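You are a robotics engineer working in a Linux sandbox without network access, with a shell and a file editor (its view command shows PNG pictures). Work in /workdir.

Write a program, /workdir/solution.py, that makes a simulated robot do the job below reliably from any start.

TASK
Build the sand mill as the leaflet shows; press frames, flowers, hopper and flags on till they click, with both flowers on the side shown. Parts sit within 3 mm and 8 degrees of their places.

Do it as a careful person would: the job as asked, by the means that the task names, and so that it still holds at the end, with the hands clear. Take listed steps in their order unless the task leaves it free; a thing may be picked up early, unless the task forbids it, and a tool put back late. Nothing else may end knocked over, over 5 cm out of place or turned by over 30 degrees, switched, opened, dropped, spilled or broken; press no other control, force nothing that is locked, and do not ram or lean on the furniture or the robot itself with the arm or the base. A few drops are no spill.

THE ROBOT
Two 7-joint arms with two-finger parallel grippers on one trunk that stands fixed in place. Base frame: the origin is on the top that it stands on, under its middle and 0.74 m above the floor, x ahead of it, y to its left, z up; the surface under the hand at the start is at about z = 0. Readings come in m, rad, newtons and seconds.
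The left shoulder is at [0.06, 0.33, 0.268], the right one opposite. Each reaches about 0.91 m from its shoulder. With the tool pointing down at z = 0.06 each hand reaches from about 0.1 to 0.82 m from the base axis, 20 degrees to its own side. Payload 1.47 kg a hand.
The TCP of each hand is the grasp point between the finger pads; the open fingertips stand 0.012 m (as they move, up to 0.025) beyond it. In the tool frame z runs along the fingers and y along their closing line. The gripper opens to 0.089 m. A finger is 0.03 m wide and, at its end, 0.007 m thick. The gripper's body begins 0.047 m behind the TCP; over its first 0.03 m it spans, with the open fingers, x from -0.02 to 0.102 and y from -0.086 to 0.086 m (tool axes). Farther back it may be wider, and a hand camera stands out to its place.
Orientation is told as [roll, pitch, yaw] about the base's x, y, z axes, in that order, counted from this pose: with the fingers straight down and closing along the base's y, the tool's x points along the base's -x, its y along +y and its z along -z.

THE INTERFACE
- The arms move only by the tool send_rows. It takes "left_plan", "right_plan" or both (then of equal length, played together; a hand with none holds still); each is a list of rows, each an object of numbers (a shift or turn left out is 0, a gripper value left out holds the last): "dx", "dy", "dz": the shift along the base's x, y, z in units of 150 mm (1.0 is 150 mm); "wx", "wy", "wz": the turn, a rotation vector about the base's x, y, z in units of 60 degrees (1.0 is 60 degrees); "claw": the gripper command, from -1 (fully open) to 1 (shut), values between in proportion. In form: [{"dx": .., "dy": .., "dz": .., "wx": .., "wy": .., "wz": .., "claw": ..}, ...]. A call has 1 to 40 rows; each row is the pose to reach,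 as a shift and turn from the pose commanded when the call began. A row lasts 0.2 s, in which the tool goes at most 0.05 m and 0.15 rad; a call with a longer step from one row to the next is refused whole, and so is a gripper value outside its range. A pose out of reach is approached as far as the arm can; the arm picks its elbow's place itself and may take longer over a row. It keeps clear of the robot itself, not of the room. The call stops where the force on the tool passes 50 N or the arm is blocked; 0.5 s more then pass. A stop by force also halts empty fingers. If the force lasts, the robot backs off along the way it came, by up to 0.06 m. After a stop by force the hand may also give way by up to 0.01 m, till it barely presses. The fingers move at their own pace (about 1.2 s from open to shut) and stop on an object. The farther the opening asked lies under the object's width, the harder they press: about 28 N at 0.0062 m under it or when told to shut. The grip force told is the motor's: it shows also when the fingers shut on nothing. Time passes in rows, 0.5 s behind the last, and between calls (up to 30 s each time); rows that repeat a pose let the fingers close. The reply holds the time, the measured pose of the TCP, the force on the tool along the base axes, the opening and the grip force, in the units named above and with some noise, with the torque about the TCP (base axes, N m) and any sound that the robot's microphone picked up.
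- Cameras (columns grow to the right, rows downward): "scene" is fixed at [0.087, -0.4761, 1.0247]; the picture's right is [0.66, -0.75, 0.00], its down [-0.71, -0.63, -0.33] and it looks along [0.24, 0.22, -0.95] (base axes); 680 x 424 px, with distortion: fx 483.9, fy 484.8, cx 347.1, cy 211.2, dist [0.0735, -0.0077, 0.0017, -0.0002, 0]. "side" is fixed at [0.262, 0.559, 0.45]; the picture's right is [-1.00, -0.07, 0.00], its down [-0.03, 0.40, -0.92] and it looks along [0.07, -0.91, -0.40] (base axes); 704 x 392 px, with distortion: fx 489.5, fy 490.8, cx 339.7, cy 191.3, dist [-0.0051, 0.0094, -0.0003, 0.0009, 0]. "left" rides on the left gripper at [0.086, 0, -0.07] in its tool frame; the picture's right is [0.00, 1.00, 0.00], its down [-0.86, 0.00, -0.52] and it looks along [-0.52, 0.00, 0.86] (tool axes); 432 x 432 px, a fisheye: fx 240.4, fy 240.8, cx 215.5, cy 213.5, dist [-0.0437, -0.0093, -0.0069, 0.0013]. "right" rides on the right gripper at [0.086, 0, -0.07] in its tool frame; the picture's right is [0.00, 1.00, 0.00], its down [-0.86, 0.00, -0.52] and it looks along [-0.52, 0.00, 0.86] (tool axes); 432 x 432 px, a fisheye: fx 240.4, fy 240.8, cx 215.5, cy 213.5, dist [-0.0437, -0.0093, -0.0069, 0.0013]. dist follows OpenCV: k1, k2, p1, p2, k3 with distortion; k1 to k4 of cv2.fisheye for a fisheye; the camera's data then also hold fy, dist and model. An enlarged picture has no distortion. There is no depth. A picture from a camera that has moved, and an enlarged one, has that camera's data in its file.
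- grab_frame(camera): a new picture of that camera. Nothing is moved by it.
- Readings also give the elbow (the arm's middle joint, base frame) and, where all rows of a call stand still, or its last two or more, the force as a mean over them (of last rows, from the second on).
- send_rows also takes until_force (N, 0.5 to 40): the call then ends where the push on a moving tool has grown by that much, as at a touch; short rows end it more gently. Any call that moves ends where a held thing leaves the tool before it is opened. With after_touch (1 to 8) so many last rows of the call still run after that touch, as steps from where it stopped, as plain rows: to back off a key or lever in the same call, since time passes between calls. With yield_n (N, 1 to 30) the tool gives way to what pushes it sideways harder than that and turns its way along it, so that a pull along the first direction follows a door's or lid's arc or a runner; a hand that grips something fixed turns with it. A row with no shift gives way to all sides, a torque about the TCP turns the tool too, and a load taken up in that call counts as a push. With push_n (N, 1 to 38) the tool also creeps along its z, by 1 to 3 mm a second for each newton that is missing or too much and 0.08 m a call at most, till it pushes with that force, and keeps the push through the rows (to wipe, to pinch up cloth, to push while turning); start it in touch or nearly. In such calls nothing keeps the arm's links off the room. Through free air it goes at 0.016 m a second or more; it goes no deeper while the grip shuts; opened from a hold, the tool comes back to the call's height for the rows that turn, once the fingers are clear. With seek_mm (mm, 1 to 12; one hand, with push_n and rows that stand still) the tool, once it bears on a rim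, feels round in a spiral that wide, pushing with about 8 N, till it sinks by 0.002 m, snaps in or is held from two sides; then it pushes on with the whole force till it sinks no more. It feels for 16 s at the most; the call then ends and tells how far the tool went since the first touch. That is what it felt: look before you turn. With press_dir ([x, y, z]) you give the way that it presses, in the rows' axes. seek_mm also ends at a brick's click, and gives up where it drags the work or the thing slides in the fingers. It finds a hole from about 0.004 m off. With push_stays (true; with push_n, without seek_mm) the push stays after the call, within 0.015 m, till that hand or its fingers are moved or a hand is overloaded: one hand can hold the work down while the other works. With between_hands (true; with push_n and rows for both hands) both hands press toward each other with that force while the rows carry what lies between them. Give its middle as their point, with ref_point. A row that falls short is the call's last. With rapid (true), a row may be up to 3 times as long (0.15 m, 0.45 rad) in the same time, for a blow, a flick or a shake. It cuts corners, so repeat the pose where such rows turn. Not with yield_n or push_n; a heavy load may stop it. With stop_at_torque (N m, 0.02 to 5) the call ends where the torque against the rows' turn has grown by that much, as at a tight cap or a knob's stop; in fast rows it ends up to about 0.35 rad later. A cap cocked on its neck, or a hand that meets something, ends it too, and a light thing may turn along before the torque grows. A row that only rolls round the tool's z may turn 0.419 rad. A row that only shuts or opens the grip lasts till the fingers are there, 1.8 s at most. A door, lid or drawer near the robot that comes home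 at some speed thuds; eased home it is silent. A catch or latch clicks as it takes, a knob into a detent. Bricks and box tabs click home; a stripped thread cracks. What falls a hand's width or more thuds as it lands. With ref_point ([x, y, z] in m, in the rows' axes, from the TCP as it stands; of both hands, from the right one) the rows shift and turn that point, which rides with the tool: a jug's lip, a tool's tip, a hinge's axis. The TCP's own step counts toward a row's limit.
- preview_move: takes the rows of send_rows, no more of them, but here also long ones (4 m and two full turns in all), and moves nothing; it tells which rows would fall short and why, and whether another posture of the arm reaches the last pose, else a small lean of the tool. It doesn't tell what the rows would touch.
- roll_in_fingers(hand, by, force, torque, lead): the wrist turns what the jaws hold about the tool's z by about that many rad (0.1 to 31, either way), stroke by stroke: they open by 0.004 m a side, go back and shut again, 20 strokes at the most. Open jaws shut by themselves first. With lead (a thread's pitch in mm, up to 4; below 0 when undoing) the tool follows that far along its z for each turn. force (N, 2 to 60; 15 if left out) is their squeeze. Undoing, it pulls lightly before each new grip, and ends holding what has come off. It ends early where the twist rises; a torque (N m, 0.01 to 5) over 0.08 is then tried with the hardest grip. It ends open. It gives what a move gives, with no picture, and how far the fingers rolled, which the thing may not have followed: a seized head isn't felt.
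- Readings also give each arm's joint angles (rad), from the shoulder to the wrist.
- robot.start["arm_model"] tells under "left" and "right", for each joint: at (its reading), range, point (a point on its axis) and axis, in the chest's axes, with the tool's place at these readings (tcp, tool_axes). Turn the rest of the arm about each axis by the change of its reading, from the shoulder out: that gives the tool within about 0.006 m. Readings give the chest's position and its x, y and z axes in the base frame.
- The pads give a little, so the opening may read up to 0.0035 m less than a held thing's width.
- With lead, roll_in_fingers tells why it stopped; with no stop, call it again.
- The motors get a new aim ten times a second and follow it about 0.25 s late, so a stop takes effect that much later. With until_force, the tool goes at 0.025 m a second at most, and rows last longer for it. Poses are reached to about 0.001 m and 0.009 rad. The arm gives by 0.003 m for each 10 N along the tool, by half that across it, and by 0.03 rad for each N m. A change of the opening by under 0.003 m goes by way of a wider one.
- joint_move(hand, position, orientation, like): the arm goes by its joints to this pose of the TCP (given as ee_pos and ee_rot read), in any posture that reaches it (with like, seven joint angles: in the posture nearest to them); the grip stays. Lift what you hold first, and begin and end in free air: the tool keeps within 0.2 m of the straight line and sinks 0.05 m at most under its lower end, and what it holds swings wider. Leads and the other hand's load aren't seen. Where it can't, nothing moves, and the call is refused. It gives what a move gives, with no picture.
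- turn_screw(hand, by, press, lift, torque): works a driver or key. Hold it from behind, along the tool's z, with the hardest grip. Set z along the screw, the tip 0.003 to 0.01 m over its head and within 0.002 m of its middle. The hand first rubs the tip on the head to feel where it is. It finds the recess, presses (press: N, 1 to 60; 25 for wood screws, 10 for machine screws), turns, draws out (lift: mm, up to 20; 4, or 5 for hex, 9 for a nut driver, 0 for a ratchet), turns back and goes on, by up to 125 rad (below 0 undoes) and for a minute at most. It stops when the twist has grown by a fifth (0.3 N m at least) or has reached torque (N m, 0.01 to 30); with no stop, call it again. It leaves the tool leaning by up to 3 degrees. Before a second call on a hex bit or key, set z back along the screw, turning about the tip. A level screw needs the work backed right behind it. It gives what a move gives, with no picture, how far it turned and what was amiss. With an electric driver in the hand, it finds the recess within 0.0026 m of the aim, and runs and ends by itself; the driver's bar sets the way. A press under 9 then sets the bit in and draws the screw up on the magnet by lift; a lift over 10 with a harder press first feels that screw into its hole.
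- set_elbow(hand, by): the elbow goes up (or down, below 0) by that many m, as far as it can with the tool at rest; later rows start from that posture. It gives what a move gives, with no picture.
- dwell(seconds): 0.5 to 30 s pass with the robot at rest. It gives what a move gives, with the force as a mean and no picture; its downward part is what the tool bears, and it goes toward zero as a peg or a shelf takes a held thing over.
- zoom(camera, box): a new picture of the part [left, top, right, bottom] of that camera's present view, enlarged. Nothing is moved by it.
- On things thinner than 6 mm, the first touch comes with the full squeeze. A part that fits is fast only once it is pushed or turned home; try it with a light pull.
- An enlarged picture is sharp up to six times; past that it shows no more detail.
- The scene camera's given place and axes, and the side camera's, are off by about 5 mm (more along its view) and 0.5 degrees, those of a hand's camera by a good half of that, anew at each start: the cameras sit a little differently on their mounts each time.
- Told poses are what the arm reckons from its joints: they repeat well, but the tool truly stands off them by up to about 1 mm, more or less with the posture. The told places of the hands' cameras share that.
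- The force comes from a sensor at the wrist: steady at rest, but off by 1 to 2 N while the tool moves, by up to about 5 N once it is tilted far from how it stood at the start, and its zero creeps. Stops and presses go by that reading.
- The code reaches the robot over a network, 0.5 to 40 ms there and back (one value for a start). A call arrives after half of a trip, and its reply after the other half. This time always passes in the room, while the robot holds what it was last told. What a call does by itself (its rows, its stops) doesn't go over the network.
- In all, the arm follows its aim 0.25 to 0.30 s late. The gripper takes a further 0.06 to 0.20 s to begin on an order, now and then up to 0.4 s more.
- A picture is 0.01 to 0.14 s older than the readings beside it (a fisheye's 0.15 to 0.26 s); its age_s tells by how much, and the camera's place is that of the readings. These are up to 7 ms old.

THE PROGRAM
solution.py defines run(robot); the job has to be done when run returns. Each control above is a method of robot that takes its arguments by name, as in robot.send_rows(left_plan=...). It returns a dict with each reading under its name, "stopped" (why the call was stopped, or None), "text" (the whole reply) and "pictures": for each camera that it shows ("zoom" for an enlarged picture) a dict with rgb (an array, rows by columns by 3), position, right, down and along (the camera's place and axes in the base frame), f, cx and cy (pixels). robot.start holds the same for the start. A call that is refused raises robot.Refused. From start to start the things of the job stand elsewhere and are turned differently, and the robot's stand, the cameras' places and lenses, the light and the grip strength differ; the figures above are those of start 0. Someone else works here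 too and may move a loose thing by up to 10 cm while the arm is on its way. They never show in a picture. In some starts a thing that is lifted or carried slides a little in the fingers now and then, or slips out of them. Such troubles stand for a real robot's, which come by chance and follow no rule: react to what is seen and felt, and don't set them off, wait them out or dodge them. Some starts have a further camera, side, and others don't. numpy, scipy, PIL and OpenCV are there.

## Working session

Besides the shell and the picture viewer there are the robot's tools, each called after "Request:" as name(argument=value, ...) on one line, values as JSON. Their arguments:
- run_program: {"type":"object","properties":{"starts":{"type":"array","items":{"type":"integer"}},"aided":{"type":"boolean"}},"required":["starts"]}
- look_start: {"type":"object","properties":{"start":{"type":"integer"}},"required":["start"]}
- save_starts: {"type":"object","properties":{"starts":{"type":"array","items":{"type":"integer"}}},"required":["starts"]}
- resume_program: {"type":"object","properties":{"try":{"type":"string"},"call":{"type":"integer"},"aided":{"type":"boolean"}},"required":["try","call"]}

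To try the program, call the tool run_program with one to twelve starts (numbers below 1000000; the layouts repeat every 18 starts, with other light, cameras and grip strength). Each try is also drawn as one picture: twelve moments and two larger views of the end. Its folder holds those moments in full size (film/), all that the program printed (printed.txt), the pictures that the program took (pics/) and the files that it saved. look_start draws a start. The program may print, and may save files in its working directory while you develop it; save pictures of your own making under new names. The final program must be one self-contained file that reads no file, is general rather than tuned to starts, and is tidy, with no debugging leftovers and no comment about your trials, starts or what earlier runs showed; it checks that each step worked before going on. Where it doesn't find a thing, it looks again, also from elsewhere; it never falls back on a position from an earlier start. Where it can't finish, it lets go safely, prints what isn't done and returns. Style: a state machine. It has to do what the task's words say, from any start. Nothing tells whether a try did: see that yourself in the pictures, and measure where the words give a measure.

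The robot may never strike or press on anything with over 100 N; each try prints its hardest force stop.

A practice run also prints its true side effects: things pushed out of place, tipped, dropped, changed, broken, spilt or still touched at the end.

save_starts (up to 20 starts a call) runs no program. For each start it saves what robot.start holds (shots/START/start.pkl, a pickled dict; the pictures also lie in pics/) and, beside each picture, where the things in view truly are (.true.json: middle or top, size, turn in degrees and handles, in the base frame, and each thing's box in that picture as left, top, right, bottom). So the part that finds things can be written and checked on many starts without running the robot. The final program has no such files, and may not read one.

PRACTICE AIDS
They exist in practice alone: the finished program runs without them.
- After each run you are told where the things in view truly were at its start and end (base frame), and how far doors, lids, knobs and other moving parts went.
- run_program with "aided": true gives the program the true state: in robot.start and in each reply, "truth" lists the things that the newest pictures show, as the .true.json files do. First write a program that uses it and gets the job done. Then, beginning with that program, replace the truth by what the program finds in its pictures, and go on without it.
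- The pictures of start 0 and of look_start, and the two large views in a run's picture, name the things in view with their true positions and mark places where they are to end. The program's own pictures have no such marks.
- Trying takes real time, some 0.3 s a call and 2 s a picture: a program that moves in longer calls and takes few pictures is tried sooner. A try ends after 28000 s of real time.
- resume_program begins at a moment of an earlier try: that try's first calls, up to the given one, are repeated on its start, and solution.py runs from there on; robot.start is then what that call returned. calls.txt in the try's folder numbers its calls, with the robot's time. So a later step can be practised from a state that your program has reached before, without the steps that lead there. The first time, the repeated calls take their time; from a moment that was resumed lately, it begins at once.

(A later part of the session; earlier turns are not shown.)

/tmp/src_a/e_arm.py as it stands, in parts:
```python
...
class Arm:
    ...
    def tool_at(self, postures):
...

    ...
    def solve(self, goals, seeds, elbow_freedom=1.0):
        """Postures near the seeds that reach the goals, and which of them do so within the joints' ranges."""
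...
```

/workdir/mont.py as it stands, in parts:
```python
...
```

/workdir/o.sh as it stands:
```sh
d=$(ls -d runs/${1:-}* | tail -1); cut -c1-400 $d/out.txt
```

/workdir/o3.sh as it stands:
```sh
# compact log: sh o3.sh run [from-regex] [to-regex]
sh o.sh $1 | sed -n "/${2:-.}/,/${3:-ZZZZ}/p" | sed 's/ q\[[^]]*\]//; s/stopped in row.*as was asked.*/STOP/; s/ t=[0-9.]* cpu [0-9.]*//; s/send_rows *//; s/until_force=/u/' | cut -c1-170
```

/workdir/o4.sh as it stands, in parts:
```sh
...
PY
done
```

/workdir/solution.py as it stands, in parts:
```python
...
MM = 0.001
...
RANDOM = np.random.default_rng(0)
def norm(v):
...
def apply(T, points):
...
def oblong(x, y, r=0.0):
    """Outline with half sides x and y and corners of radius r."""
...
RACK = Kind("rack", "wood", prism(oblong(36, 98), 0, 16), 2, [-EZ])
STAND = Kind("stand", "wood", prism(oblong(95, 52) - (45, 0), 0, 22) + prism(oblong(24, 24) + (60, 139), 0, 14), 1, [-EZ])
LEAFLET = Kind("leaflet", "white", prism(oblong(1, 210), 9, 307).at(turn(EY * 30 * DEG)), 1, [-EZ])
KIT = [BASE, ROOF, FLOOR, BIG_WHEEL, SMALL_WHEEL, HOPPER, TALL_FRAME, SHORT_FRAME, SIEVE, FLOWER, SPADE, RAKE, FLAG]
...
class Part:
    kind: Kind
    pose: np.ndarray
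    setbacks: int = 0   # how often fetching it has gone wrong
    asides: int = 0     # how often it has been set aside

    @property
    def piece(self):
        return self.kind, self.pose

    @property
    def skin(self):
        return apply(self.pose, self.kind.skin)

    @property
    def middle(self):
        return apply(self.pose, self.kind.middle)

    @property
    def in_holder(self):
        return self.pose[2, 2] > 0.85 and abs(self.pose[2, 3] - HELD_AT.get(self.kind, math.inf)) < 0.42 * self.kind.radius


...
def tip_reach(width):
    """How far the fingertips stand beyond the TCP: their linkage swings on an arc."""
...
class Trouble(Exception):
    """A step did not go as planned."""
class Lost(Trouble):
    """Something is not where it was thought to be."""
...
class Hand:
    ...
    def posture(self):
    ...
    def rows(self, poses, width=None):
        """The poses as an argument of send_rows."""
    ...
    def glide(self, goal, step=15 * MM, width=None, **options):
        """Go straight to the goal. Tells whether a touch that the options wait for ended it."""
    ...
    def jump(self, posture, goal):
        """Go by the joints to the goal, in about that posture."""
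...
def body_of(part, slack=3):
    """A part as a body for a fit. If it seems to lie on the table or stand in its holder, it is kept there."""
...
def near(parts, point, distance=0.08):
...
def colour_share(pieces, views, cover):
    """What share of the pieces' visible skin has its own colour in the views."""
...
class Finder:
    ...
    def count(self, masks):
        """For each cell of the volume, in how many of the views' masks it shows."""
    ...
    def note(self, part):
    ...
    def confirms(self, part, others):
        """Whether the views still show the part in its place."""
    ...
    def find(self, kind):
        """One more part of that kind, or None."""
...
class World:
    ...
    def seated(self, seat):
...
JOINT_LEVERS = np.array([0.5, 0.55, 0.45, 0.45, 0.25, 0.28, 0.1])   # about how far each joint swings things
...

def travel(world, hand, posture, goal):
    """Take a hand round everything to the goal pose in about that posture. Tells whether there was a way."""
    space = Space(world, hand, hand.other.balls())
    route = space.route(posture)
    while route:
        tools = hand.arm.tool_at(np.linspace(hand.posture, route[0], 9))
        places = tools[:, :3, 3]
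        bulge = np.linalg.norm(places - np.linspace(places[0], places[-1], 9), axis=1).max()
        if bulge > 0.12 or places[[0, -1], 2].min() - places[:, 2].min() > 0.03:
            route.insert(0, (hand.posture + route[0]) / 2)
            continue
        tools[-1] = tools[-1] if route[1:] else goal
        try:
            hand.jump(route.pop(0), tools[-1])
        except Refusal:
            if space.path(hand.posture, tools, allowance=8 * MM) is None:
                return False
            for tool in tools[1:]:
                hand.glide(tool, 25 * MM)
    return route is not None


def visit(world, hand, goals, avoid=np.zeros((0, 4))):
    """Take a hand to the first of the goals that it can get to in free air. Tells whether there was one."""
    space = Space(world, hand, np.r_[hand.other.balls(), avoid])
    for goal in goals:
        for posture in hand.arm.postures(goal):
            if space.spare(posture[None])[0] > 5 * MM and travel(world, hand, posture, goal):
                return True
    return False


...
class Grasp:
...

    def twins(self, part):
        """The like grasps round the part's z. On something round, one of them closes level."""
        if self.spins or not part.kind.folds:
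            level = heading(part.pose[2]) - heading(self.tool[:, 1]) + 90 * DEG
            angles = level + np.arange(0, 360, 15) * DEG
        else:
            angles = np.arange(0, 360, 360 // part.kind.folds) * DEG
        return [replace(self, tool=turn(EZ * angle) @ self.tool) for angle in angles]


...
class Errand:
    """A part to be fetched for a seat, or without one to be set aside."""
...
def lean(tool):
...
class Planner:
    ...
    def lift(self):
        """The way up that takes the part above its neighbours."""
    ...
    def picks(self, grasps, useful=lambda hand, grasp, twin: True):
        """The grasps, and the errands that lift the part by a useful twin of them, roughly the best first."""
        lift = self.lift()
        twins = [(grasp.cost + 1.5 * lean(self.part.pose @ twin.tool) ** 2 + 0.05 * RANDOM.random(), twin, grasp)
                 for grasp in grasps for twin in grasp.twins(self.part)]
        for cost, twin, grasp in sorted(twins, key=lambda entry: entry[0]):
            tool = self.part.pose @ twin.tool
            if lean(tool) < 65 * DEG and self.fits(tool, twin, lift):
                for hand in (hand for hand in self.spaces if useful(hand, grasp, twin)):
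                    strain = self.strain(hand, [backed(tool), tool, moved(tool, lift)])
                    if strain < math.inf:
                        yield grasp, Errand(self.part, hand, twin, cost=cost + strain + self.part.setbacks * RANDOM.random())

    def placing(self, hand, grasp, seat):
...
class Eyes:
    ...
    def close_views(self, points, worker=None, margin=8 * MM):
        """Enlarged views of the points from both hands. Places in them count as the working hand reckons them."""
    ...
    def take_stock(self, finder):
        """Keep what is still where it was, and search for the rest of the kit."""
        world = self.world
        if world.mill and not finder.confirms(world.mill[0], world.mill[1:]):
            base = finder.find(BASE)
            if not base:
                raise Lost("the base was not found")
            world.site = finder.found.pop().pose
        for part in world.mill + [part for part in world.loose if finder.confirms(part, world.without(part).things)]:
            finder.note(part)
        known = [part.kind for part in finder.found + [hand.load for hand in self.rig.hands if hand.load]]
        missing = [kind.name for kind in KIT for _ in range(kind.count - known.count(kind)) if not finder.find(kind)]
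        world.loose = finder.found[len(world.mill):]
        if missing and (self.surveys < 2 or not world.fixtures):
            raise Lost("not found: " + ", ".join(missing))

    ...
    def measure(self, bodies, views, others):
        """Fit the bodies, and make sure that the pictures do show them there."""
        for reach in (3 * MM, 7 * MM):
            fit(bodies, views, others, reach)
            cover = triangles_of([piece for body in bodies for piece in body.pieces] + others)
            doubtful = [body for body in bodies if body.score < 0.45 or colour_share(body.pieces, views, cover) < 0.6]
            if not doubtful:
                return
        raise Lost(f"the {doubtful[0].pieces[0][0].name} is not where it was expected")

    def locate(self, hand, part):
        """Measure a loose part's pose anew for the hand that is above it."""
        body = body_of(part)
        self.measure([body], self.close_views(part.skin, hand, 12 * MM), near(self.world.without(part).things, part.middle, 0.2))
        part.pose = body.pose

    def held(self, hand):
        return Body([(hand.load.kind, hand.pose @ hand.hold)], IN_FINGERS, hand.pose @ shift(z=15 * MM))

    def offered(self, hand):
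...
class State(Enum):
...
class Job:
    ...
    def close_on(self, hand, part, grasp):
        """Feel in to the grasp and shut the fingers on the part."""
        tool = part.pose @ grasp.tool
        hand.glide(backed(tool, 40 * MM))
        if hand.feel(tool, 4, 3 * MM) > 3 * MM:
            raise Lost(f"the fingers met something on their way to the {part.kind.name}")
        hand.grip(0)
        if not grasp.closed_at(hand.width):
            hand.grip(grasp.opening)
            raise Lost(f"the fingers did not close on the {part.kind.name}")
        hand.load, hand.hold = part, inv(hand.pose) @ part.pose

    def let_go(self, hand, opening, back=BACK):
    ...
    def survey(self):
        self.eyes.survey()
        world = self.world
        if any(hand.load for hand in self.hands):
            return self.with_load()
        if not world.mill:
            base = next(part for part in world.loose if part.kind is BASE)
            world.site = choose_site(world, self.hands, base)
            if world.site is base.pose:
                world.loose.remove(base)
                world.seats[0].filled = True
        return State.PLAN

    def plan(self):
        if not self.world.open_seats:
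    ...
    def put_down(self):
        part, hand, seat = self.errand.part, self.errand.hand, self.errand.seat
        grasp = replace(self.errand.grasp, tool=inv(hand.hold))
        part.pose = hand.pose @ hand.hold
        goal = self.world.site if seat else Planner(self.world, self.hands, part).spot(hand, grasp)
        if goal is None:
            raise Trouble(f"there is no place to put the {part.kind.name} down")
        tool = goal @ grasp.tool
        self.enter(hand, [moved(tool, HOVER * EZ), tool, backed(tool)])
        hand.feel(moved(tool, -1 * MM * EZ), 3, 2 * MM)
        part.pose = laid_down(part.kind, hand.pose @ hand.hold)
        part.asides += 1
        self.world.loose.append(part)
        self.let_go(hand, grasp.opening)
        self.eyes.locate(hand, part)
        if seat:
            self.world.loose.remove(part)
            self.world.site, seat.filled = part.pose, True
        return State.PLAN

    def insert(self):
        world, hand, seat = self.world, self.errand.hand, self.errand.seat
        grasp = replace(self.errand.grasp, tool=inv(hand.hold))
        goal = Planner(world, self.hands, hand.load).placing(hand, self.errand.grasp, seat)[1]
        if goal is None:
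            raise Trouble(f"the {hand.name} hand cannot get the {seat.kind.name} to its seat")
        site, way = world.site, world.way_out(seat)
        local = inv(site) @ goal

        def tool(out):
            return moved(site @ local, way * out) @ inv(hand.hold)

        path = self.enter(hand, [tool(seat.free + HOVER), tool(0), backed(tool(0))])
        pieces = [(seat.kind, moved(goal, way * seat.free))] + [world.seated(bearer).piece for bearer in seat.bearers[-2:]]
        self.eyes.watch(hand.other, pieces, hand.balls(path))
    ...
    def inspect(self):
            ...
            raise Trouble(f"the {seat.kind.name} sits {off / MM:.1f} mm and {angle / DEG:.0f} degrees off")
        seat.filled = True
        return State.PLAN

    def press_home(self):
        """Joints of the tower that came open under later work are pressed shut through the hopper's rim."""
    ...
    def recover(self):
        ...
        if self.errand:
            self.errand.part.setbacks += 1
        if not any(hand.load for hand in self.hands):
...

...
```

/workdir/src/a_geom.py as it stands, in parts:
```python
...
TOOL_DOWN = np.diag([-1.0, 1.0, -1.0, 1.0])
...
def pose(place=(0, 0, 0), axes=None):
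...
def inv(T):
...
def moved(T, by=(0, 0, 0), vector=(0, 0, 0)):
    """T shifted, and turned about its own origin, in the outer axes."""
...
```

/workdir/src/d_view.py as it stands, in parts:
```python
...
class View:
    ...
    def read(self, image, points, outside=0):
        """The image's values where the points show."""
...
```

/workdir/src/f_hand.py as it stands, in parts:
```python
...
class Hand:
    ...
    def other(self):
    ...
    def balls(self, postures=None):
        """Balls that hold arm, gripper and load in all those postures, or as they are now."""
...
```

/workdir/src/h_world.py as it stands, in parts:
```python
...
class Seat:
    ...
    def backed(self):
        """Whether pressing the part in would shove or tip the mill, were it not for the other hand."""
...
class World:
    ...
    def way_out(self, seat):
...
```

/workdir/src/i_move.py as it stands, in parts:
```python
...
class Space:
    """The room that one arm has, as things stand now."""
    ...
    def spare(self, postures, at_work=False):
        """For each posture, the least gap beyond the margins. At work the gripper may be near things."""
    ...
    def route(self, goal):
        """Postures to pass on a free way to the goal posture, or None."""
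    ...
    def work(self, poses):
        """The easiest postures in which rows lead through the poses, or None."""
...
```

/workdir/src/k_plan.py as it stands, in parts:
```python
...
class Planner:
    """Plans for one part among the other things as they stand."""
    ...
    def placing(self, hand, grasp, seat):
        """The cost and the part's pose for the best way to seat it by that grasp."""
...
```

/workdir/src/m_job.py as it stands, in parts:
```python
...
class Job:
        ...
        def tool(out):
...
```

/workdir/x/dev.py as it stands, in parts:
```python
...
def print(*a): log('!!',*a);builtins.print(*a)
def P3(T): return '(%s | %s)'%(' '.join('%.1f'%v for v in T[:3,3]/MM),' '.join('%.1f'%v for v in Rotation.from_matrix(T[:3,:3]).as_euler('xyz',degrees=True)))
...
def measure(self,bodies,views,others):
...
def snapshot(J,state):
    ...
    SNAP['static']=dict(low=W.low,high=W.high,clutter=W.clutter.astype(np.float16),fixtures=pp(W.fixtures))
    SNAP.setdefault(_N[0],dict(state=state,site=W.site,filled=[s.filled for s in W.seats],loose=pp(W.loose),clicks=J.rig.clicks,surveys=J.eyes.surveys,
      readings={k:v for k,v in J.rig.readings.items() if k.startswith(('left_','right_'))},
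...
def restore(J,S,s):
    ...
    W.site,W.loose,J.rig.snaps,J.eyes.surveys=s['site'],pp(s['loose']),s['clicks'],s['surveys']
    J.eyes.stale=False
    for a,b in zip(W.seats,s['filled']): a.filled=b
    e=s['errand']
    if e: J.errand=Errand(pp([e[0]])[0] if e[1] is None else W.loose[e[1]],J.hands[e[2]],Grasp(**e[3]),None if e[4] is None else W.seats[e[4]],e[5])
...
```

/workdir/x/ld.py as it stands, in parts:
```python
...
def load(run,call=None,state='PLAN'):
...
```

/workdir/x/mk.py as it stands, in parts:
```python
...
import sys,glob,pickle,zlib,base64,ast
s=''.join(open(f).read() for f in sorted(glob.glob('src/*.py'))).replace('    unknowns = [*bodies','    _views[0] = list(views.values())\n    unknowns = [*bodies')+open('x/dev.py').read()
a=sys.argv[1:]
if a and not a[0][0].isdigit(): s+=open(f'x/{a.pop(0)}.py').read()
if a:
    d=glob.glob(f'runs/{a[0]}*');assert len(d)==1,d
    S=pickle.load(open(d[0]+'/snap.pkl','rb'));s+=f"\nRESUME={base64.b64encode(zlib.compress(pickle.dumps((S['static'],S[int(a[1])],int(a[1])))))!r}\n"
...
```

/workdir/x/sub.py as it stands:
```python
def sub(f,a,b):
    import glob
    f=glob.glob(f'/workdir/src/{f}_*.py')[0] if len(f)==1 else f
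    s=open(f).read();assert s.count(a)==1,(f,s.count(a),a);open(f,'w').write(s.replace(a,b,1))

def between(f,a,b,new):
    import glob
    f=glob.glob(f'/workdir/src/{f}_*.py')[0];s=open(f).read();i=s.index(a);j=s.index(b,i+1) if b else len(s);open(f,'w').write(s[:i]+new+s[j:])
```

Request:
run_program(starts=[11,0,8])

```text
start 11: the program ran to its end; ended at 854 s after 574 calls; force stops 0; side effects: none; picture: runs/036_start11/film.png
truly, at the start (base frame, m): green mill base middle [0.315, -0.055, 0.014], turned -87.0 degrees; white mill floor middle [0.184, -0.161, 0.008], turned -100.0 degrees; purple mill roof middle [0.357, -0.218, 0.008], turned -6.0 degrees; yellow mill wheel middle [0.291, 0.095, 0.031], turned -175.0 degrees; orange mill wheel middle [0.215, 0.213, 0.023], turned -160.0 degrees; red toy spade middle [0.39, -0.362, 0.053], turned -90.0 degrees; blue toy rake middle [0.39, -0.428, 0.048], turned -90.0 degrees; white sieve middle [0.436, -0.135, 0.014], turned -66.0 degrees; tall blue frame middle [0.395, 0.24, 0.055], turned -90.0 degrees; short teal frame middle [0.395, 0.19, 0.046], turned -90.0 degrees; tall blue frame middle [0.395, 0.14, 0.055], turned -90.0 degrees; short teal frame middle [0.395, 0.09, 0.046], turned -90.0 degrees; pink flower middle [0.31, -0.366, 0.03], turned -105.0 degrees; yellow flag middle [0.488, -0.081, 0.004], turned -30.0 degrees; pink flower middle [0.27, -0.428, 0.03], turned -90.0 degrees; yellow flag middle [0.3, -0.254, 0.004], turned 38.0 degrees
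truly, at the end (base frame, m): green mill base middle [0.315, -0.053, 0.014], turned -87.0 degrees; white mill floor middle [0.315, -0.052, 0.104], turned -86.0 degrees; purple mill roof middle [0.315, -0.053, 0.178], turned -87.0 degrees; yellow mill wheel middle [0.315, -0.057, 0.056], turned 3.0 degrees; orange mill wheel middle [0.316, -0.058, 0.139], turned -176.0 degrees; red toy spade middle [0.39, -0.362, 0.053], turned -90.0 degrees; blue toy rake middle [0.39, -0.428, 0.048], turned -90.0 degrees; white sieve middle [0.436, -0.135, 0.014], turned -66.0 degrees; tall blue frame middle [0.313, -0.022, 0.055], turned -87.0 degrees; short teal frame middle [0.317, -0.082, 0.138], turned -86.0 degrees; tall blue frame middle [0.317, -0.082, 0.055], turned -87.0 degrees; short teal frame middle [0.313, -0.022, 0.138], turned -86.0 degrees; pink flower middle [0.317, -0.097, 0.056], turned 3.0 degrees; yellow flag middle [0.488, -0.081, 0.004], turned -30.0 degrees; pink flower middle [0.184, -0.085, 0.008], turned -66.0 degrees; yellow flag middle [0.3, -0.254, 0.004], turned 39.0 degrees
INSPECT: the flower is not where it was expected
INSERT: the flower caught on its way in
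INSERT: the flower caught on its way in
INSERT: the flower caught on its way in
PUT_DOWN: the flower is not where it was expected
PICK_UP: the flower is not where it was expected
Not done: the flower is not in its place
Not done: the flower is not in its place
Not done: the rake is not in its place
Not done: the spade is not in its place
Not done: the hopper is not in its place
Not done: the flag is not in its place
Not done: the flag is not in its place
Not done: the sieve is not in its place
Not done: 1 of the joints did not click

start 0: the program ran to its end; ended at 772 s after 497 calls; force stops 0; side effects: none; picture: runs/036_start0/film.png
truly, at the start (base frame, m): green mill base middle [0.35, -0.245, 0.014], turned -89.0 degrees; white mill floor middle [0.265, -0.455, 0.008], turned -90.0 degrees; purple mill roof middle [0.382, -0.444, 0.008], turned 57.0 degrees; yellow mill wheel middle [0.153, -0.165, 0.031], turned 173.0 degrees; orange mill wheel middle [0.269, 0.058, 0.023], turned 180.0 degrees; red toy spade middle [0.39, -0.562, 0.053], turned -90.0 degrees; blue toy rake middle [0.39, -0.628, 0.048], turned -90.0 degrees; white sieve middle [0.208, -0.321, 0.014], turned -178.0 degrees; tall blue frame middle [0.395, 0.04, 0.055], turned -90.0 degrees; short teal frame middle [0.395, -0.01, 0.046], turned -90.0 degrees; tall blue frame middle [0.395, -0.06, 0.055], turned -90.0 degrees; short teal frame middle [0.395, -0.11, 0.046], turned -90.0 degrees; pink flower middle [0.326, -0.595, 0.03], turned -84.0 degrees; yellow flag middle [0.209, -0.373, 0.005], turned 18.0 degrees; pink flower middle [0.27, -0.613, 0.03], turned -90.0 degrees; yellow flag middle [0.307, -0.336, 0.007], turned -8.0 degrees
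truly, at the end (base frame, m): green mill base middle [0.348, -0.246, 0.014], turned -89.0 degrees; white mill floor middle [0.348, -0.247, 0.104], turned 91.0 degrees; purple mill roof middle [0.382, -0.444, 0.008], turned 57.0 degrees; yellow mill wheel middle [0.349, -0.252, 0.056], turned -179.0 degrees; orange mill wheel middle [0.349, -0.252, 0.139], turned -179.0 degrees; red toy spade middle [0.39, -0.562, 0.053], turned -90.0 degrees; blue toy rake middle [0.39, -0.628, 0.048], turned -90.0 degrees; white sieve middle [0.208, -0.321, 0.014], turned -178.0 degrees; tall blue frame middle [0.347, -0.216, 0.055], turned -89.0 degrees; short teal frame middle [0.349, -0.277, 0.138], turned -89.0 degrees; tall blue frame middle [0.349, -0.276, 0.055], turned -89.0 degrees; short teal frame middle [0.348, -0.217, 0.138], turned -89.0 degrees; pink flower middle [0.326, -0.595, 0.03], turned -84.0 degrees; yellow flag middle [0.209, -0.373, 0.005], turned 18.0 degrees; pink flower middle [0.27, -0.613, 0.03], turned -90.0 degrees; yellow flag middle [0.278, -0.075, 0.004], turned -69.0 degrees
PICK_UP: the fingers met something on their way to the roof
PICK_UP: the fingers met something on their way to the roof
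PICK_UP: the fingers met something on their way to the roof
PICK_UP: the fingers met something on their way to the roof
PICK_UP: the fingers met something on their way to the roof
PICK_UP: the fingers met something on their way to the roof
Not done: the roof is not in its place
Not done: the flower is not in its place
Not done: the flower is not in its place
Not done: the rake is not in its place
Not done: the spade is not in its place
Not done: the hopper is not in its place
Not done: the flag is not in its place
Not done: the flag is not in its place
Not done: the sieve is not in its place
Not done: 2 of the joints did not click

start 8: the program ran to its end; ended at 757 s after 510 calls; force stops 0; side effects: none; picture: runs/036_start8/film.png
truly, at the start (base frame, m): green mill base middle [0.36, -0.091, 0.014], turned -142.0 degrees; white mill floor middle [0.297, -0.266, 0.008], turned -93.0 degrees; purple mill roof middle [0.149, -0.026, 0.008], turned 5.0 degrees; yellow mill wheel middle [0.282, 0.066, 0.031], turned -175.0 degrees; orange mill wheel middle [0.251, 0.262, 0.023], turned 157.0 degrees; red toy spade middle [0.39, -0.362, 0.053], turned -90.0 degrees; blue toy rake middle [0.39, -0.428, 0.048], turned -90.0 degrees; white sieve middle [0.503, 0.184, 0.014], turned -96.0 degrees; tall blue frame middle [0.395, 0.24, 0.055], turned -90.0 degrees; short teal frame middle [0.395, 0.19, 0.046], turned -90.0 degrees; tall blue frame middle [0.395, 0.14, 0.055], turned -90.0 degrees; short teal frame middle [0.395, 0.09, 0.046], turned -90.0 degrees; pink flower middle [0.285, -0.368, 0.03], turned -85.0 degrees; yellow flag middle [0.159, -0.237, 0.004], turned -164.0 degrees; pink flower middle [0.27, -0.428, 0.03], turned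 -90.0 degrees; yellow flag middle [0.232, -0.383, 0.016], turned -37.0 degrees
truly, at the end (base frame, m): green mill base middle [0.318, -0.088, 0.014], turned -90.0 degrees; white mill floor middle [0.317, -0.088, 0.104], turned -90.0 degrees; purple mill roof middle [0.317, -0.088, 0.178], turned -89.0 degrees; yellow mill wheel middle [0.318, -0.095, 0.056], turned -180.0 degrees; orange mill wheel middle [0.318, -0.093, 0.139], turned -179.0 degrees; red toy spade middle [0.39, -0.362, 0.053], turned -90.0 degrees; blue toy rake middle [0.39, -0.428, 0.048], turned -90.0 degrees; white sieve middle [0.503, 0.184, 0.014], turned -96.0 degrees; tall blue frame middle [0.318, -0.118, 0.055], turned -90.0 degrees; short teal frame middle [0.317, -0.058, 0.138], turned -90.0 degrees; tall blue frame middle [0.318, -0.058, 0.055], turned -90.0 degrees; short teal frame middle [0.317, -0.118, 0.138], turned -90.0 degrees; pink flower middle [0.319, -0.135, 0.056], turned 0.0 degrees; yellow flag middle [0.159, -0.237, 0.004], turned -164.0 degrees; pink flower middle [0.179, -0.097, 0.008], turned -94.0 degrees; yellow flag middle [0.232, -0.383, 0.016], turned -37.0 degrees
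PICK_UP: the left hand was stopped: stopped in row 5 (left hand): the held thing left the tool; the commanded pose is now the measured one
INSERT: the flower is not where it was expected
INSERT: the flower is not where it was expected
INSERT: no free way for the right arm
INSERT: no free way for the right arm
INSERT: no free way for the right arm
Not done: the flower is not in its place
Not done: the rake is not in its place
Not done: the spade is not in its place
Not done: the hopper is not in its place
Not done: the flag is not in its place
Not done: the flag is not in its place
Not done: the sieve is not in its place
Not done: 2 of the joints did not click
```

```bash
cd /workdir && sh o4.sh 036 | grep -v "Not done" | grep -v '^ *$'
```

```text
--- runs/036_start0
0:SURVEY | 58:flag r ASIDE | 76:blue r 1 #106<snap> 0.3/0.3 | 112:blue r 2 #139<snap> 0.4/0.3 | 145:yellow l 3 0.7/0.1 | 178:floor r 4 #202<pop> 0.6/0.2 | 207:teal r 5 #232<snap,pop> 0.1/0.2 | 238:teal r 6 #264<snap> 0.2/0.3 | 270:orange r 7 0.7/0.1 | 305:roof r 8 
  !! PICK_UP: the fingers met something on their way to the roof
 315:RECOVER 316:SURVEY | 344:roof r 8 
  !! PICK_UP: the fingers met something on their way to the roof
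 351:RECOVER 352:SURVEY | 378:roof r 8 
  !! PICK_UP: the fingers met something on their way to the roof
 385:RECOVER 386:SURVEY | 413:roof r 8 
  !! PICK_UP: the fingers met something on their way to the roof
 420:RECOVER 421:SURVEY | 451:roof r 8 
  !! PICK_UP: the fingers met something on their way to the roof
 458:RECOVER 459:SURVEY | 487:roof r 8 
  !! PICK_UP: the fingers met something on their way to the roof
 494:FINISH 
 cpu 84
--- runs/036_start11
0:SURVEY | 57:blue l 1 #85<snap> 0.3/0.2 | 91:blue l 2 #118<snap> 0.5/0.1 | 124:yellow r 3 0.8/0.1 | 155:floor l 4 0.4/0.2 | 186:teal l 5 #212<pop,snap> #213<pop> 0.2/0.3 | 218:teal l 6 #245<snap> 0.1/0.2 | 251:orange r 7 0.6/0.0 | 282:roof l 8 0.5/0.7 | 312:flower l ASIDE | 330:flower r 9 0.8/0.1 #369<snap> 
  !! INSPECT: the flower is not where it was expected
 377:RECOVER 377:SURVEY | 407:flower r ASIDE | 427:flower r 9 0.6/0.4 
  !! INSERT: the flower caught on its way in
 469:RECOVER 1.6/0.8 
  !! INSERT: the flower caught on its way in
 493:RECOVER 1.9/0.7 
  !! INSERT: the flower caught on its way in
 517:RECOVER 
  !! PUT_DOWN: the flower is not where it was expected
 530:RECOVER 530:SURVEY | 563:flower l ASIDE 
  !! PICK_UP: the flower is not where it was expected
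 569:FINISH 
 cpu 103
--- runs/036_start8
0:SURVEY | 56:base l 0 
  !! PICK_UP: the left hand was stopped: stopped in row 5 (left hand): the held thing left the tool; the commanded pose is now the measured one
 65:RECOVER 67:SURVEY | 95:base l 0 | 113:blue l 1 #141<snap> 0.3/0.2 | 147:blue l 2 #176<snap> 0.3/0.2 | 182:yellow r 3 0.8/0.2 | 215:floor l 4 0.6/0.2 | 247:teal l 5 #271<pop> #272<snap,pop> 0.3/0.3 | 278:teal r 6 #306<snap> 0.2/0.4 | 312:orange r 7 0.4/0.3 | 346:roof l 8 0.3/0.4 | 378:flower r 9 
  !! INSERT: the flower is not where it was expected
 408:RECOVER 
  !! INSERT: the flower is not where it was expected
 418:RECOVER 419:SURVEY 0.7/0.3 #471<snap> 1.3/0.3 | 479:flower r 10 
  !! INSERT: no free way for the right arm
 490:RECOVER 
  !! INSERT: no free way for the right arm
 490:RECOVER 
  !! INSERT: no free way for the right arm
 490:FINISH 
 cpu 93
```

```bash
cd /workdir && sh o3.sh 036_start11 '== 330 PICK' '== 377 RECOVER' | grep -v "joint_move" | sed -n '8,60p'; sh o3.sh 036_start0 '== 305 PICK' '== 316' | tail -9; sh o3.sh 036_start8 '== 378 PICK' '== 419' | grep "fit\|!!"
```

```text
   #343 right (178.1 -64.8 74.8 | 0.1 -39.9 -90.3) F[0.7, 0.7, -0.6] w36.3/28
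== 343 INSERT clicks 2
   #349 right (326.3 -146.1 69.5 | -41.9 41.5 -117.6) F[-1.6, 0.6, 1.8] w36.3/28
  fit36 flower s 0.71 c 0.76 n 294 v2 (316.0 -116.0 55.4 | 90.0 -0.4 3.1) moved [-0.9 0.5 -0.7 | 0.1 -0.4 -0.3]
  fit36 yellow wheel s 0.73 c 0.98 n 161 v2 (312.8 -51.9 55.6 | -2.1 90.0 -88.8) moved [-1.1 2.1 0.0 | -0.0 -0.0 0.2]
  HOLD (7.3 -0.4 34.2 | -144.1 19.1 65.8)
   #353 right (326.5 -133.6 69.9 | -42.6 41.5 -118.0) F[-1.7, 0.4, 2.1] w36.3/28
  fit37 flower s 0.66 c 0.64 n 288 v2 (315.8 -103.7 56.1 | 90.3 -0.4 3.1) moved [-0.3 -0.4 0.1 | 0.1 -0.4 0.0]
  fit37 yellow wheel s 0.76 c 0.92 n 172 v2 (312.6 -51.8 55.6 | -2.6 90.0 -89.3) moved [-0.2 0.1 -0.0 | -0.0 -0.0 0.0]
  HOLD (6.9 -0.8 34.1 | -144.1 19.4 65.5)
   #357 left (202.8 -67.7 169.9 | 0.1 -26.8 -5.1) F[-0.2, -0.4, -0.2] w0.0/16
   #360 left (306.0 38.1 61.5 | 0.3 69.8 93.3) F[-0.3, 0.0, 0.0] w0.0/17
  fit38 yellow wheel s 0.77 c 0.92 n 184 v2 (312.8 -53.3 56.5 | -79.0 89.8 -166.0) moved [-1.1 0.7 0.9 | -0.1 0.2 -0.1]
  fit38 base s 0.67 c 0.88 n 947 v2 (313.4 -53.7 0.6 | -0.0 -0.0 -86.9) moved [-0.5 0.2 0.6 | -0.0 0.0 -0.0]
  CHECK yellow wheel 0.8 mm 0.1 deg (-0.5 -0.6 56.0 | -78.9 89.8 -78.9)
   #364 left (306.7 15.7 54.7 | 0.3 69.8 93.3) F[-0.3, 0.2, -0.2] w0.0/16
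   #365 left (307.4 9.8 52.2 | 0.3 69.8 93.3) F[-0.1, -0.2, 0.1] w0.0/17
   #366 right (327.0 -131.3 70.0 | -42.6 41.0 -117.5) F[-1.5, 0.4, 2.0] w36.3/28
   #367 u3 right (326.4 -120.9 69.7 | -42.6 41.0 -117.5) F[-1.5, -0.1, 2.0] w36.3/28
   #369 left (307.2 9.0 52.2 | 0.2 69.9 93.3) F[-0.2, 2.4, 0.1] w0.0/16 right (326.5 -121.0 69.8 | -42.6 41.0 -117.5) F[-2.1, -2.0, 2.5] w36.3/28 heard: snap
   #370 left (306.9 9.0 52.2 | 0.3 69.9 93.4) F[0.0, 2.1, 0.0] w0.0/16 right (326.6 -120.8 69.9 | -42.7 41.0 -117.4) F[-2.3, -1.5, 2.1] w36.3/28
   #371 right (326.9 -120.9 70.2 | -42.7 41.0 -117.4) F[-1.6, 0.3, 2.1] w52.0/0
   #372 right (331.0 -128.3 76.5 | -42.6 41.0 -117.4) F[-1.8, 0.3, 2.6] w52.0/0
   #373 right (350.2 -165.5 103.3 | -42.6 41.0 -117.4) F[-1.7, 0.6, 2.0] w52.0/0
   #374 left (303.8 64.2 72.5 | 0.2 70.0 93.2) F[0.0, 0.4, 0.4] w0.0/17
== 374 INSPECT clicks 3
  fit39 flower s 0.43 c 0.85 n 225 v2 (317.1 -91.7 55.8 | -80.0 78.4 -169.4) moved [1.2 0.2 0.2 | -2.4 11.3 -2.5]
  fit39 yellow wheel s 0.69 c 0.84 n 78 v2 (313.1 -53.4 55.6 | 4.2 90.0 -82.2) moved [-0.8 0.6 0.0 | -0.0 -0.0 0.5]
!! INSPECT: the flower is not where it was expected
== 377 RECOVER clicks 3
   #309 joint_move  right (476.5 -367.8 260.4 | 18.4 -4.1 -91.6) F[0.3, 0.9, -0.1] w74.3/0 dq 0.01
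   #310 joint_move  right (382.8 -443.5 81.9 | 0.0 0.0 -123.3) F[-0.4, -0.1, 0.1] w74.3/0 dq 0.02
  fit31 roof s 0.80 c 0.91 n 389 v2 (381.8 -443.0 -0.1 | -0.0 -0.0 56.9) moved [-1.2 0.7 -0.1 | -0.0 -0.0 0.0]
   #314 right (381.9 -442.5 63.0 | 0.1 -0.1 -123.2) F[-0.4, 0.0, 0.2] w74.3/0
   #315 u4 right (382.1 -443.1 33.2 | 0.2 -0.1 -123.2) F[-1.2, 0.3, 1.6] w74.3/0 STOP
!! PICK_UP: the fingers met something on their way to the roof
== 315 RECOVER clicks 2
   #316 right (382.1 -443.1 81.7 | 0.2 -0.1 -123.2) F[-0.3, -0.1, 0.0] w74.3/0
== 316 SURVEY clicks 2
  fit36 flower s 0.79 c 0.96 n 445 v2 (285.3 -367.0 21.8 | -0.2 0.3 34.7) moved [0.3 1.2 -0.2 | -0.3 0.1 0.1]
  fit37 flower s 0.71 c 0.72 n 324 v2 (317.3 -149.7 53.8 | -170.5 -88.0 -99.1) moved [-0.3 0.5 -1.5 | 2.0 -0.4 0.1]
  fit37 yellow wheel s 0.69 c 0.88 n 189 v2 (318.1 -86.6 55.8 | -179.5 90.0 90.8) moved [0.3 1.2 0.2 | 0.0 0.0 0.2]
  fit38 flower s 0.66 c 0.59 n 325 v2 (317.8 -138.6 56.2 | -155.2 -89.7 -114.5) moved [-0.2 -0.0 0.1 | 0.2 0.1 -0.1]
  fit38 yellow wheel s 0.69 c 0.88 n 172 v2 (317.8 -86.7 56.0 | -178.6 90.0 91.8) moved [-0.3 -0.1 0.2 | 0.0 0.0 0.1]
!! INSERT: the flower is not where it was expected
  fit39 flower s 0.73 c 0.83 n 323 v2 (317.9 -151.5 55.4 | 90.4 -89.9 -0.3) moved [-0.1 -0.1 0.0 | 0.1 -0.1 -0.1]
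  fit39 yellow wheel s 0.71 c 0.89 n 179 v2 (318.2 -86.7 55.8 | -178.8 90.0 91.5) moved [0.4 1.0 0.2 | 0.0 0.0 0.2]
  fit40 flower s 0.65 c 0.60 n 326 v2 (318.2 -138.3 56.1 | 110.6 -89.8 -20.6) moved [-0.5 0.1 0.0 | 0.1 0.1 -0.0]
  fit40 yellow wheel s 0.70 c 0.88 n 172 v2 (317.8 -86.6 55.9 | -178.9 90.0 91.6) moved [-0.4 0.1 0.2 | 0.0 0.0 0.1]
!! INSERT: the flower is not where it was expected
```

```bash
cd /workdir && export OMP_NUM_THREADS=1; sh o3.sh 036_start11 '== 517' '== 569' | grep "fit\|!!\|FIND\|==" ; sh o3.sh 036_start8 '== 479 PICK' '== 490 REC' | tail -8;  python3 mont.py m0.png 1 runs/036_start0/fit031.jpg runs/036_start8/fit038.jpg; cat > /tmp/a.py <<'EOF'
exec(open('/workdir/x/ld.py').read())
J=load('036_start8',490,'INSERT');h=J.errand.hand;seat=J.errand.seat;W=J.world
goal=Planner(W,J.hands,h.load).placing(h,J.errand.grasp,seat)[1];tool=lambda o:moved(goal,W.way_out(seat)*o)@inv(h.hold)
p=Space(W,h).work([tool(.055),tool(0),backed(tool(0))]);print(h.posture,p[0],h.other.posture,P3(h.other.pose@TOOL_DOWN),P3(tool(.055)@TOOL_DOWN))
S=Space(W,h,h.other.balls())
for q in (h.posture,p[0]): print(why(S,q[None]))
t=time.time();r=S.route(p[0]);print(r and len(r),time.time()-t)
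EOF
timeout 200 python3 /tmp/a.py | cut -c1-250 | head -40
```

```text
== 517 RECOVER clicks 3
== 519 PUT_DOWN clicks 3
  fit52 flower s 0.13 c 0.61 n 432 v2 (183.7 -86.8 4.5 | 21.1 -31.9 -75.5) moved [0.6 -1.6 -0.0 | -0.0 -0.0 1.2]
!! PUT_DOWN: the flower is not where it was expected
== 530 RECOVER clicks 3
== 530 SURVEY clicks 3
  FIND flower None [[(37, 0.5, 652), (37, 0.54, 550), (37, 0.52, 672)], (0.61, 0.5), [(37, 0.59, 9), (179, 0.56, 10), (179, 0.53, 13)], (0.54, 0.48), [(37, 0.57, 9), (179
== 563 PLAN clicks 3
== 563 PICK_UP clicks 3 flower left seat None  (183.1 -85.2 4.5 | 21.0 -31.9 -76.7) lean 18 cost 1.7
  fit53 flower s 0.22 c 0.76 n 423 v2 (187.5 -84.1 4.5 | 21.0 -31.9 -73.0) moved [4.4 1.1 -0.0 | 0.0 0.0 3.7]
!! PICK_UP: the flower is not where it was expected
== 569 FINISH clicks 3
   #488 right (269.4 -411.3 50.8 | 0.2 -40.1 -90.0) F[0.2, 0.5, 0.1] w36.3/22
   #489 right (269.5 -411.6 75.6 | 0.2 -40.1 -90.0) F[0.2, 0.6, -0.5] w36.3/22
   #490 right (269.6 -411.4 108.3 | 0.2 -40.1 -89.9) F[0.2, 0.7, -0.2] w36.3/22
== 490 INSERT clicks 3
   REFUSED joint_move joint_move was refused: it found no way there; nothing moved
   REFUSED joint_move joint_move was refused: it found no way there; nothing moved
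!! INSERT: no free way for the right arm
== 490 RECOVER clicks 3
[ 0.283 -0.613 -0.047  3.035 -0.817  1.089 -0.794] [-0.175 -0.455  0.002  2.857  0.959  1.176 -2.342] [ 0.997  0.236 -0.614  2.745  1.899  1.274 -2.892] (314.0 31.8 71.6 | -0.1 69.9 89.9) (317.7 -210.0 154.4 | 0.2 50.1 -89.7)
{'wall': (24, 2), 'upwall': (109, 2), 'ground': (53, 83), 'things': (23, 83), 'avoid': (165, 0), 'self1': (23, 0), 'self2': (224, 30)}
{'wall': (66, 14), 'upwall': (152, 2), 'ground': (97, 72), 'things': (26, 83), 'avoid': (164, 0), 'self1': (44, 0), 'self2': (228, 42)}
1 0.018118619918823242
```

View /workdir/m0.png

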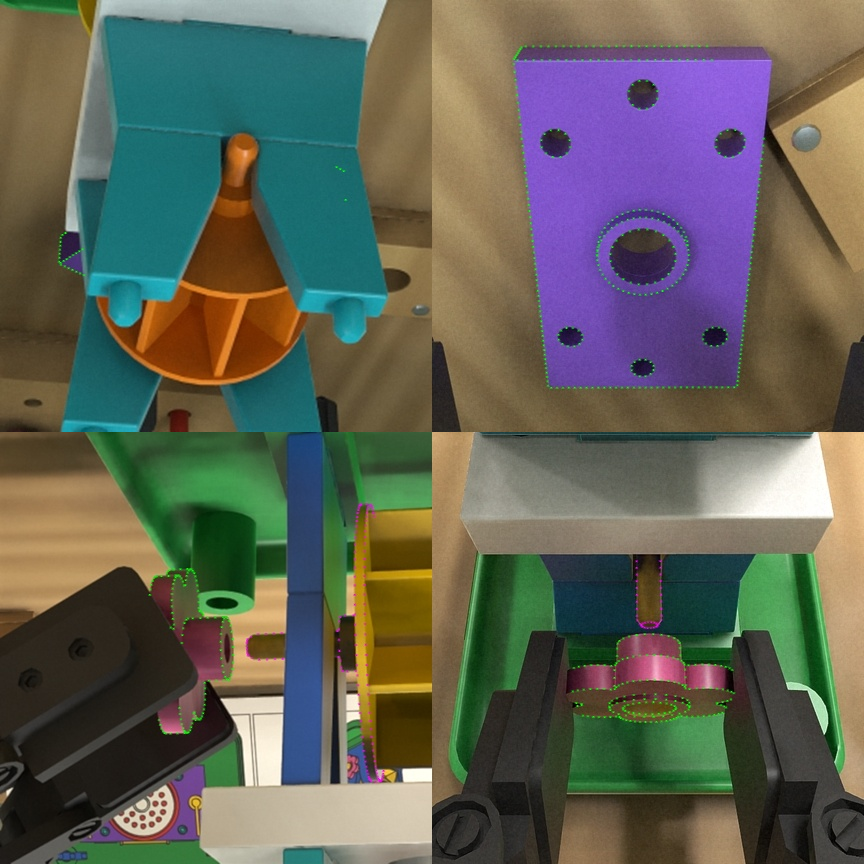

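```bash
cd /workdir && export OMP_NUM_THREADS=1; grep -h -B1 -A9 REFUSED runs/036*/out.txt | cut -c1-190 | sed 's/t=.*cpu [0-9.]*//; s/F\[[^]]*\]//' | head -50;  cat >> /tmp/a.py <<'EOF'
tools=h.arm.tool_at(np.linspace(h.posture,p[0],9))
q=h.posture
for T in tools:
    Q,g=h.arm.solve(T,q[None]);q=Q[0];print(q,g,S.spare(q[None],True))
EOF
timeout 200 python3 /tmp/a.py | cut -c1-250 | tail -9
```

```text
   #440  joint_move  right (485.8 -148.3 370.4 | -18.5 -24.6 103.3)  w36.3/28 q[0.45 -0.34 -0.18 2.12 0.39 1.03 1.52] dq 0.05
   REFUSED joint_move joint_move was refused: it found no way there; nothing moved
   #441  send_rows  right (472.5 -154.8 303.6 | -1.1 -30.3 83.3)  w36.3/28
   #442  send_rows  right (453.8 -162.5 244.5 | 17.6 -29.4 60.9)  w36.3/28
   #443  send_rows  right (429.4 -168.9 195.1 | 34.4 -22.3 39.5)  w36.3/28
   #444  send_rows  right (403.7 -174.5 154.0 | 46.8 -10.7 22.4)  w36.3/28
   #445  send_rows  right (379.5 -177.2 121.6 | 55.0 3.9 7.7)  w36.3/28
   #446  send_rows  right (355.7 -177.2 96.1 | 59.9 20.0 -5.1)  w36.3/28
   #447  send_rows  right (334.5 -177.9 78.0 | 61.8 37.4 -17.6)  w36.3/28
   #448  send_rows  right (316.9 -176.6 63.2 | 59.3 54.6 -32.8)  w36.3/28
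   #449  joint_move  left (276.8 -13.1 246.0 | -20.6 6.4 96.0)  w0.0/17 q[1.05 -0.39 0.08 2.45 -0.36 0.88 -0.11] dq 0.01
--
== 390 INSERT clicks 2
   REFUSED joint_move joint_move was refused: it found no way there; nothing moved
   #391  send_rows  right (273.3 -334.3 94.5 | -17.1 -25.6 -131.9)  w36.3/22
   #392  send_rows  right (259.6 -307.8 84.0 | -29.8 -15.3 -123.4)  w36.3/22
   #393  send_rows  right (252.5 -280.7 76.1 | -37.3 -2.0 -118.6)  w36.3/22
   #394  send_rows  right (254.2 -256.5 72.7 | -40.4 13.0 -116.6)  w36.3/22
   #395  send_rows  right (262.1 -235.5 70.9 | -39.8 27.6 -115.5)  w36.3/21
   #396  send_rows  right (276.3 -220.3 69.8 | -34.3 41.9 -112.5)  w36.3/22
   #397  send_rows  right (295.9 -212.4 69.1 | -22.4 53.3 -105.6)  w36.3/22
   #398  send_rows  right (317.9 -211.8 66.5 | 0.1 60.0 -89.7)  w36.3/22
   #399  joint_move  left (193.1 -48.7 155.2 | -19.2 -20.7 49.7)  w74.4/0 q[1.30 -0.12 0.15 2.45 -0.61 0.90 -0.48] dq 0.12
--
== 490 INSERT clicks 3
   REFUSED joint_move joint_move was refused: it found no way there; nothing moved
   REFUSED joint_move joint_move was refused: it found no way there; nothing moved
!! INSERT: no free way for the right arm
== 490 RECOVER clicks 3
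== 490 INSERT clicks 3
   REFUSED joint_move joint_move was refused: it found no way there; nothing moved
   REFUSED joint_move joint_move was refused: it found no way there; nothing moved
!! INSERT: no free way for the right arm
== 490 RECOVER clicks 3
== 490 INSERT clicks 3
   REFUSED joint_move joint_move was refused: it found no way there; nothing moved
   REFUSED joint_move joint_move was refused: it found no way there; nothing moved
!! INSERT: no free way for the right arm
== 490 FINISH clicks 3
   #491  joint_move  left (284.5 96.3 286.0 | -0.2 -18.9 -80.0)  w0.0/17 q[0.62 -0.75 0.04 2.59 0.28 1.08 2.29] dq 0.05
== 491 PUT_DOWN clicks 3
   #492  joint_move  left (365.7 92.8 285.4 | -0.3 -18.9 -104.9)  w0.0/16 q[0.46 -0.38 0.02 2.29 0.36 1.18 1.66] dq 0.02
   #493  joint_move  right (213.0 -240.1 184.2 | -37.4 -44.6 -27.3)  w36.3/22 q[1.08 -0.34 0.17 2.68 -0.45 1.65 -1.01] dq 0.03
   #494  joint_move  right (180.0 -81.7 74.3 | 0.0 -39.9 -89.9)  w36.3/23 q[1.23 0.18 0.04 2.35 -0.20 1.29 -0.17] dq 0.04
   #495  send_rows until_force=3 right (179.9 -82.4 29.4 | 0.0 -40.0 -89.8)  w36.3/22 stopped in row 23 (right hand): the force on the tool changed by as much
   #496  send_rows  right (179.9 -82.4 29.3 | 0.0 -40.0 -89.8)  w52.1/0
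[ 0.283 -0.613 -0.047  3.035 -0.817  1.089 -0.794] [ True] [0.016]
[ 0.313 -0.596 -0.138  3.007 -0.643  1.129 -0.948] [ True] [0.02]
[ 0.348 -0.583 -0.236  2.982 -0.476  1.152 -1.094] [ True] [0.019]
[ 0.387 -0.579 -0.341  2.961 -0.315  1.157 -1.233] [ True] [0.01]
[ 0.432 -0.582 -0.451  2.944 -0.157  1.142 -1.37 ] [ True] [-0.]
[ 0.485 -0.597 -0.564  2.933 -0.003  1.104 -1.505] [ True] [-0.012]
[ 0.547 -0.624 -0.68   2.926  0.148  1.041 -1.642] [ True] [-0.026]
[ 0.621 -0.668 -0.798  2.923  0.294  0.948 -1.783] [ True] [-0.043]
[ 0.706 -0.735 -0.914  2.92   0.432  0.823 -1.931] [ True] [-0.065]
```

```bash
cd /workdir && export OMP_NUM_THREADS=1 && cat > /tmp/e.py <<'EOF'
exec(open('x/sub.py').read())
between('i','def travel(','def visit(','''def hop(hand, start, end, goal, splits=4):
    """Go straight from one posture to another: by the joints, in halves if need be, or at last by rows."""
    places = hand.arm.tool_at(np.linspace(start, end, 9))[:, :3, 3]
    bulge = np.linalg.norm(places - np.linspace(places[0], places[-1], 9), axis=1).max()
    short = not splits or norm((end - start) * JOINT_LEVERS) < 0.08
    if short or bulge < 0.12 and places[[0, -1], 2].min() - places[:, 2].min() < 0.03:
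        with contextlib.suppress(Refusal):
            return hand.jump(end, goal)
    if short:
        return hand.glide(goal, 25 * MM)
    middle = (start + end) / 2
    hop(hand, start, middle, hand.arm.tool_at(middle), splits - 1)
    return hop(hand, middle, end, goal, splits - 1)


def travel(world, hand, posture, goal):
    """Take a hand round everything to the goal pose in about that posture. Tells whether there was a way."""
    route = Space(world, hand, hand.other.balls()).route(posture) or []
    for node in route:
        hop(hand, hand.posture, node, goal if node is route[-1] else hand.arm.tool_at(node))
    return bool(route)


''')
sub('c','oblong(24, 24) + (60, 139)','oblong(28, 28) + (60, 139)')
sub('c','''    setbacks: int = 0   # how often fetching it has gone wrong
    asides: int = 0     # how often it has been set aside''','''    setbacks: tuple = ()   # the errands for it that went wrong
    asides: int = 0        # how often it has been set aside''')
sub('j','''    def twins(self, part):''','''    def likeness(self, other):
        """From 1 where the fingertips of both grasps come down in the same places, toward 0."""
        a, b = (apply(g.tool, [(0, side * g.opening / 2, tip_reach(g.opening)) for side in (-1, 1)]) for g in (self, other))
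        return math.exp(-min(norm(a - b), norm(a - b[::-1])) / (10 * MM))

    def twins(self, part):''')
sub('k','''        twins = [(grasp.cost + 1.5 * lean(self.part.pose @ twin.tool) ** 2 + 0.05 * RANDOM.random(), twin, grasp)
''','''        twins = [(grasp.cost + 1.5 * lean(self.part.pose @ twin.tool) ** 2 + 0.05 * RANDOM.random()
                  + sum(twin.likeness(errand.grasp) for errand in setbacks), twin, grasp)
''')
sub('k','''        lift = self.lift()
        twins''','''        lift, setbacks = self.lift(), self.part.setbacks
        twins''')
sub('k','''                    if strain < math.inf:
                        yield grasp, Errand(self.part, hand, twin, cost=cost + strain + self.part.setbacks * RANDOM.random())
''','''                    strain += 0.4 * sum(errand.hand is hand for errand in setbacks)
                    if strain < math.inf:
                        yield grasp, Errand(self.part, hand, twin, cost=cost + strain)
''')
sub('m','self.errand.part.setbacks += 1','self.errand.part.setbacks += (self.errand,)')
sub('m','raise Lost(f"the fingers met','raise Trouble(f"the fingers met')
sub('m','raise Lost(f"the fingers did not','raise Trouble(f"the fingers did not')
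sub('l','''            doubtful = [body for body in bodies if body.score < 0.45 or colour_share(body.pieces, views, cover) < 0.6]''',
'''            doubtful = [body for body in bodies if body.score < max(0.42, 1.05 - colour_share(body.pieces, views, cover))]''')
between('l','    def locate(self','    def held(','''    def locate(self, hand, part):
        """Measure a loose part's pose anew for the hand that is above it. If that fails, the part is forgotten."""
        body = body_of(part)
        self.world.loose.remove(part)
        self.measure([body], self.close_views(part.skin, hand, 12 * MM), near(self.world.things, part.middle, 0.2))
        part.pose = body.pose
        self.world.loose.append(part)

''')
between('l','''        for part in world.mill + [part for part in world.loose if''','''        if missing and''','''        sure = [part for part in world.mill + world.loose
                if finder.confirms(part, [other for other in world.things if norm(other.middle - part.middle) > 0])]
        doubtful = [seat for seat in world.seats
                    if seat.filled and not any(norm(part.middle - world.seated(seat).middle) == 0 for part in sure)]
        for part in sure:
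            finder.note(part)
        world.loose = [part for part in world.loose if part in sure]
        known = [part.kind for part in world.mill + world.loose + [hand.load for hand in self.rig.hands if hand.load]]
        finds = [(kind, finder.find(kind)) for kind in KIT for _ in range(kind.count - known.count(kind))]
        world.loose += [part for _, part in finds if part]
        for seat in doubtful:
            stray = finder.find(seat.kind)
            if stray and norm(stray.middle - world.seated(seat).middle) > 6 * MM:
                world.loose.append(stray)
                seat.filled = False
        missing = [kind.name for kind, part in finds if not part]
''')
sub('m','''        local = inv(site) @ goal

        def tool(out):
            return moved(site @ local, way * out) @ inv(hand.hold)
''','''        seat.local = inv(site) @ goal

        def tool(out):
            return moved(site @ seat.local, way * out) @ inv(hand.hold)
''')
sub('m','''        self.let_go(hand, grasp.opening)
        if backer:
''','''        seat.filled = True
        self.let_go(hand, grasp.opening)
        if backer:
''')
sub('m','''            self.world.loose.append(part)
            raise Trouble(f"the {seat.kind.name} sits''','''            self.world.loose.append(part)
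            seat.filled = False
            raise Trouble(f"the {seat.kind.name} sits''')
sub('m','''        seat.filled = True
        return State.PLAN

    def press_home''','''        return State.PLAN

    def press_home''')
sub('m','''        self.world.loose.append(part)
        self.let_go(hand, grasp.opening)
''','''        self.world.loose.append(part)
        self.let_go(hand, grasp.opening)
''')
sub('x/dev.py',"filled=[s.filled for s in W.seats]","filled=[s.filled for s in W.seats],locals=[s.local for s in W.seats]")
sub('x/dev.py',"    J.eyes.stale=False\n","    J.eyes.stale=False\n    for a,b in zip(W.seats,s.get('locals',[])): a.local=b\n")
EOF
python3 /tmp/e.py && python3 x/mk.py && python3 -m pyflakes solution.py 2>/dev/null | head
```

```text
(no output)
```

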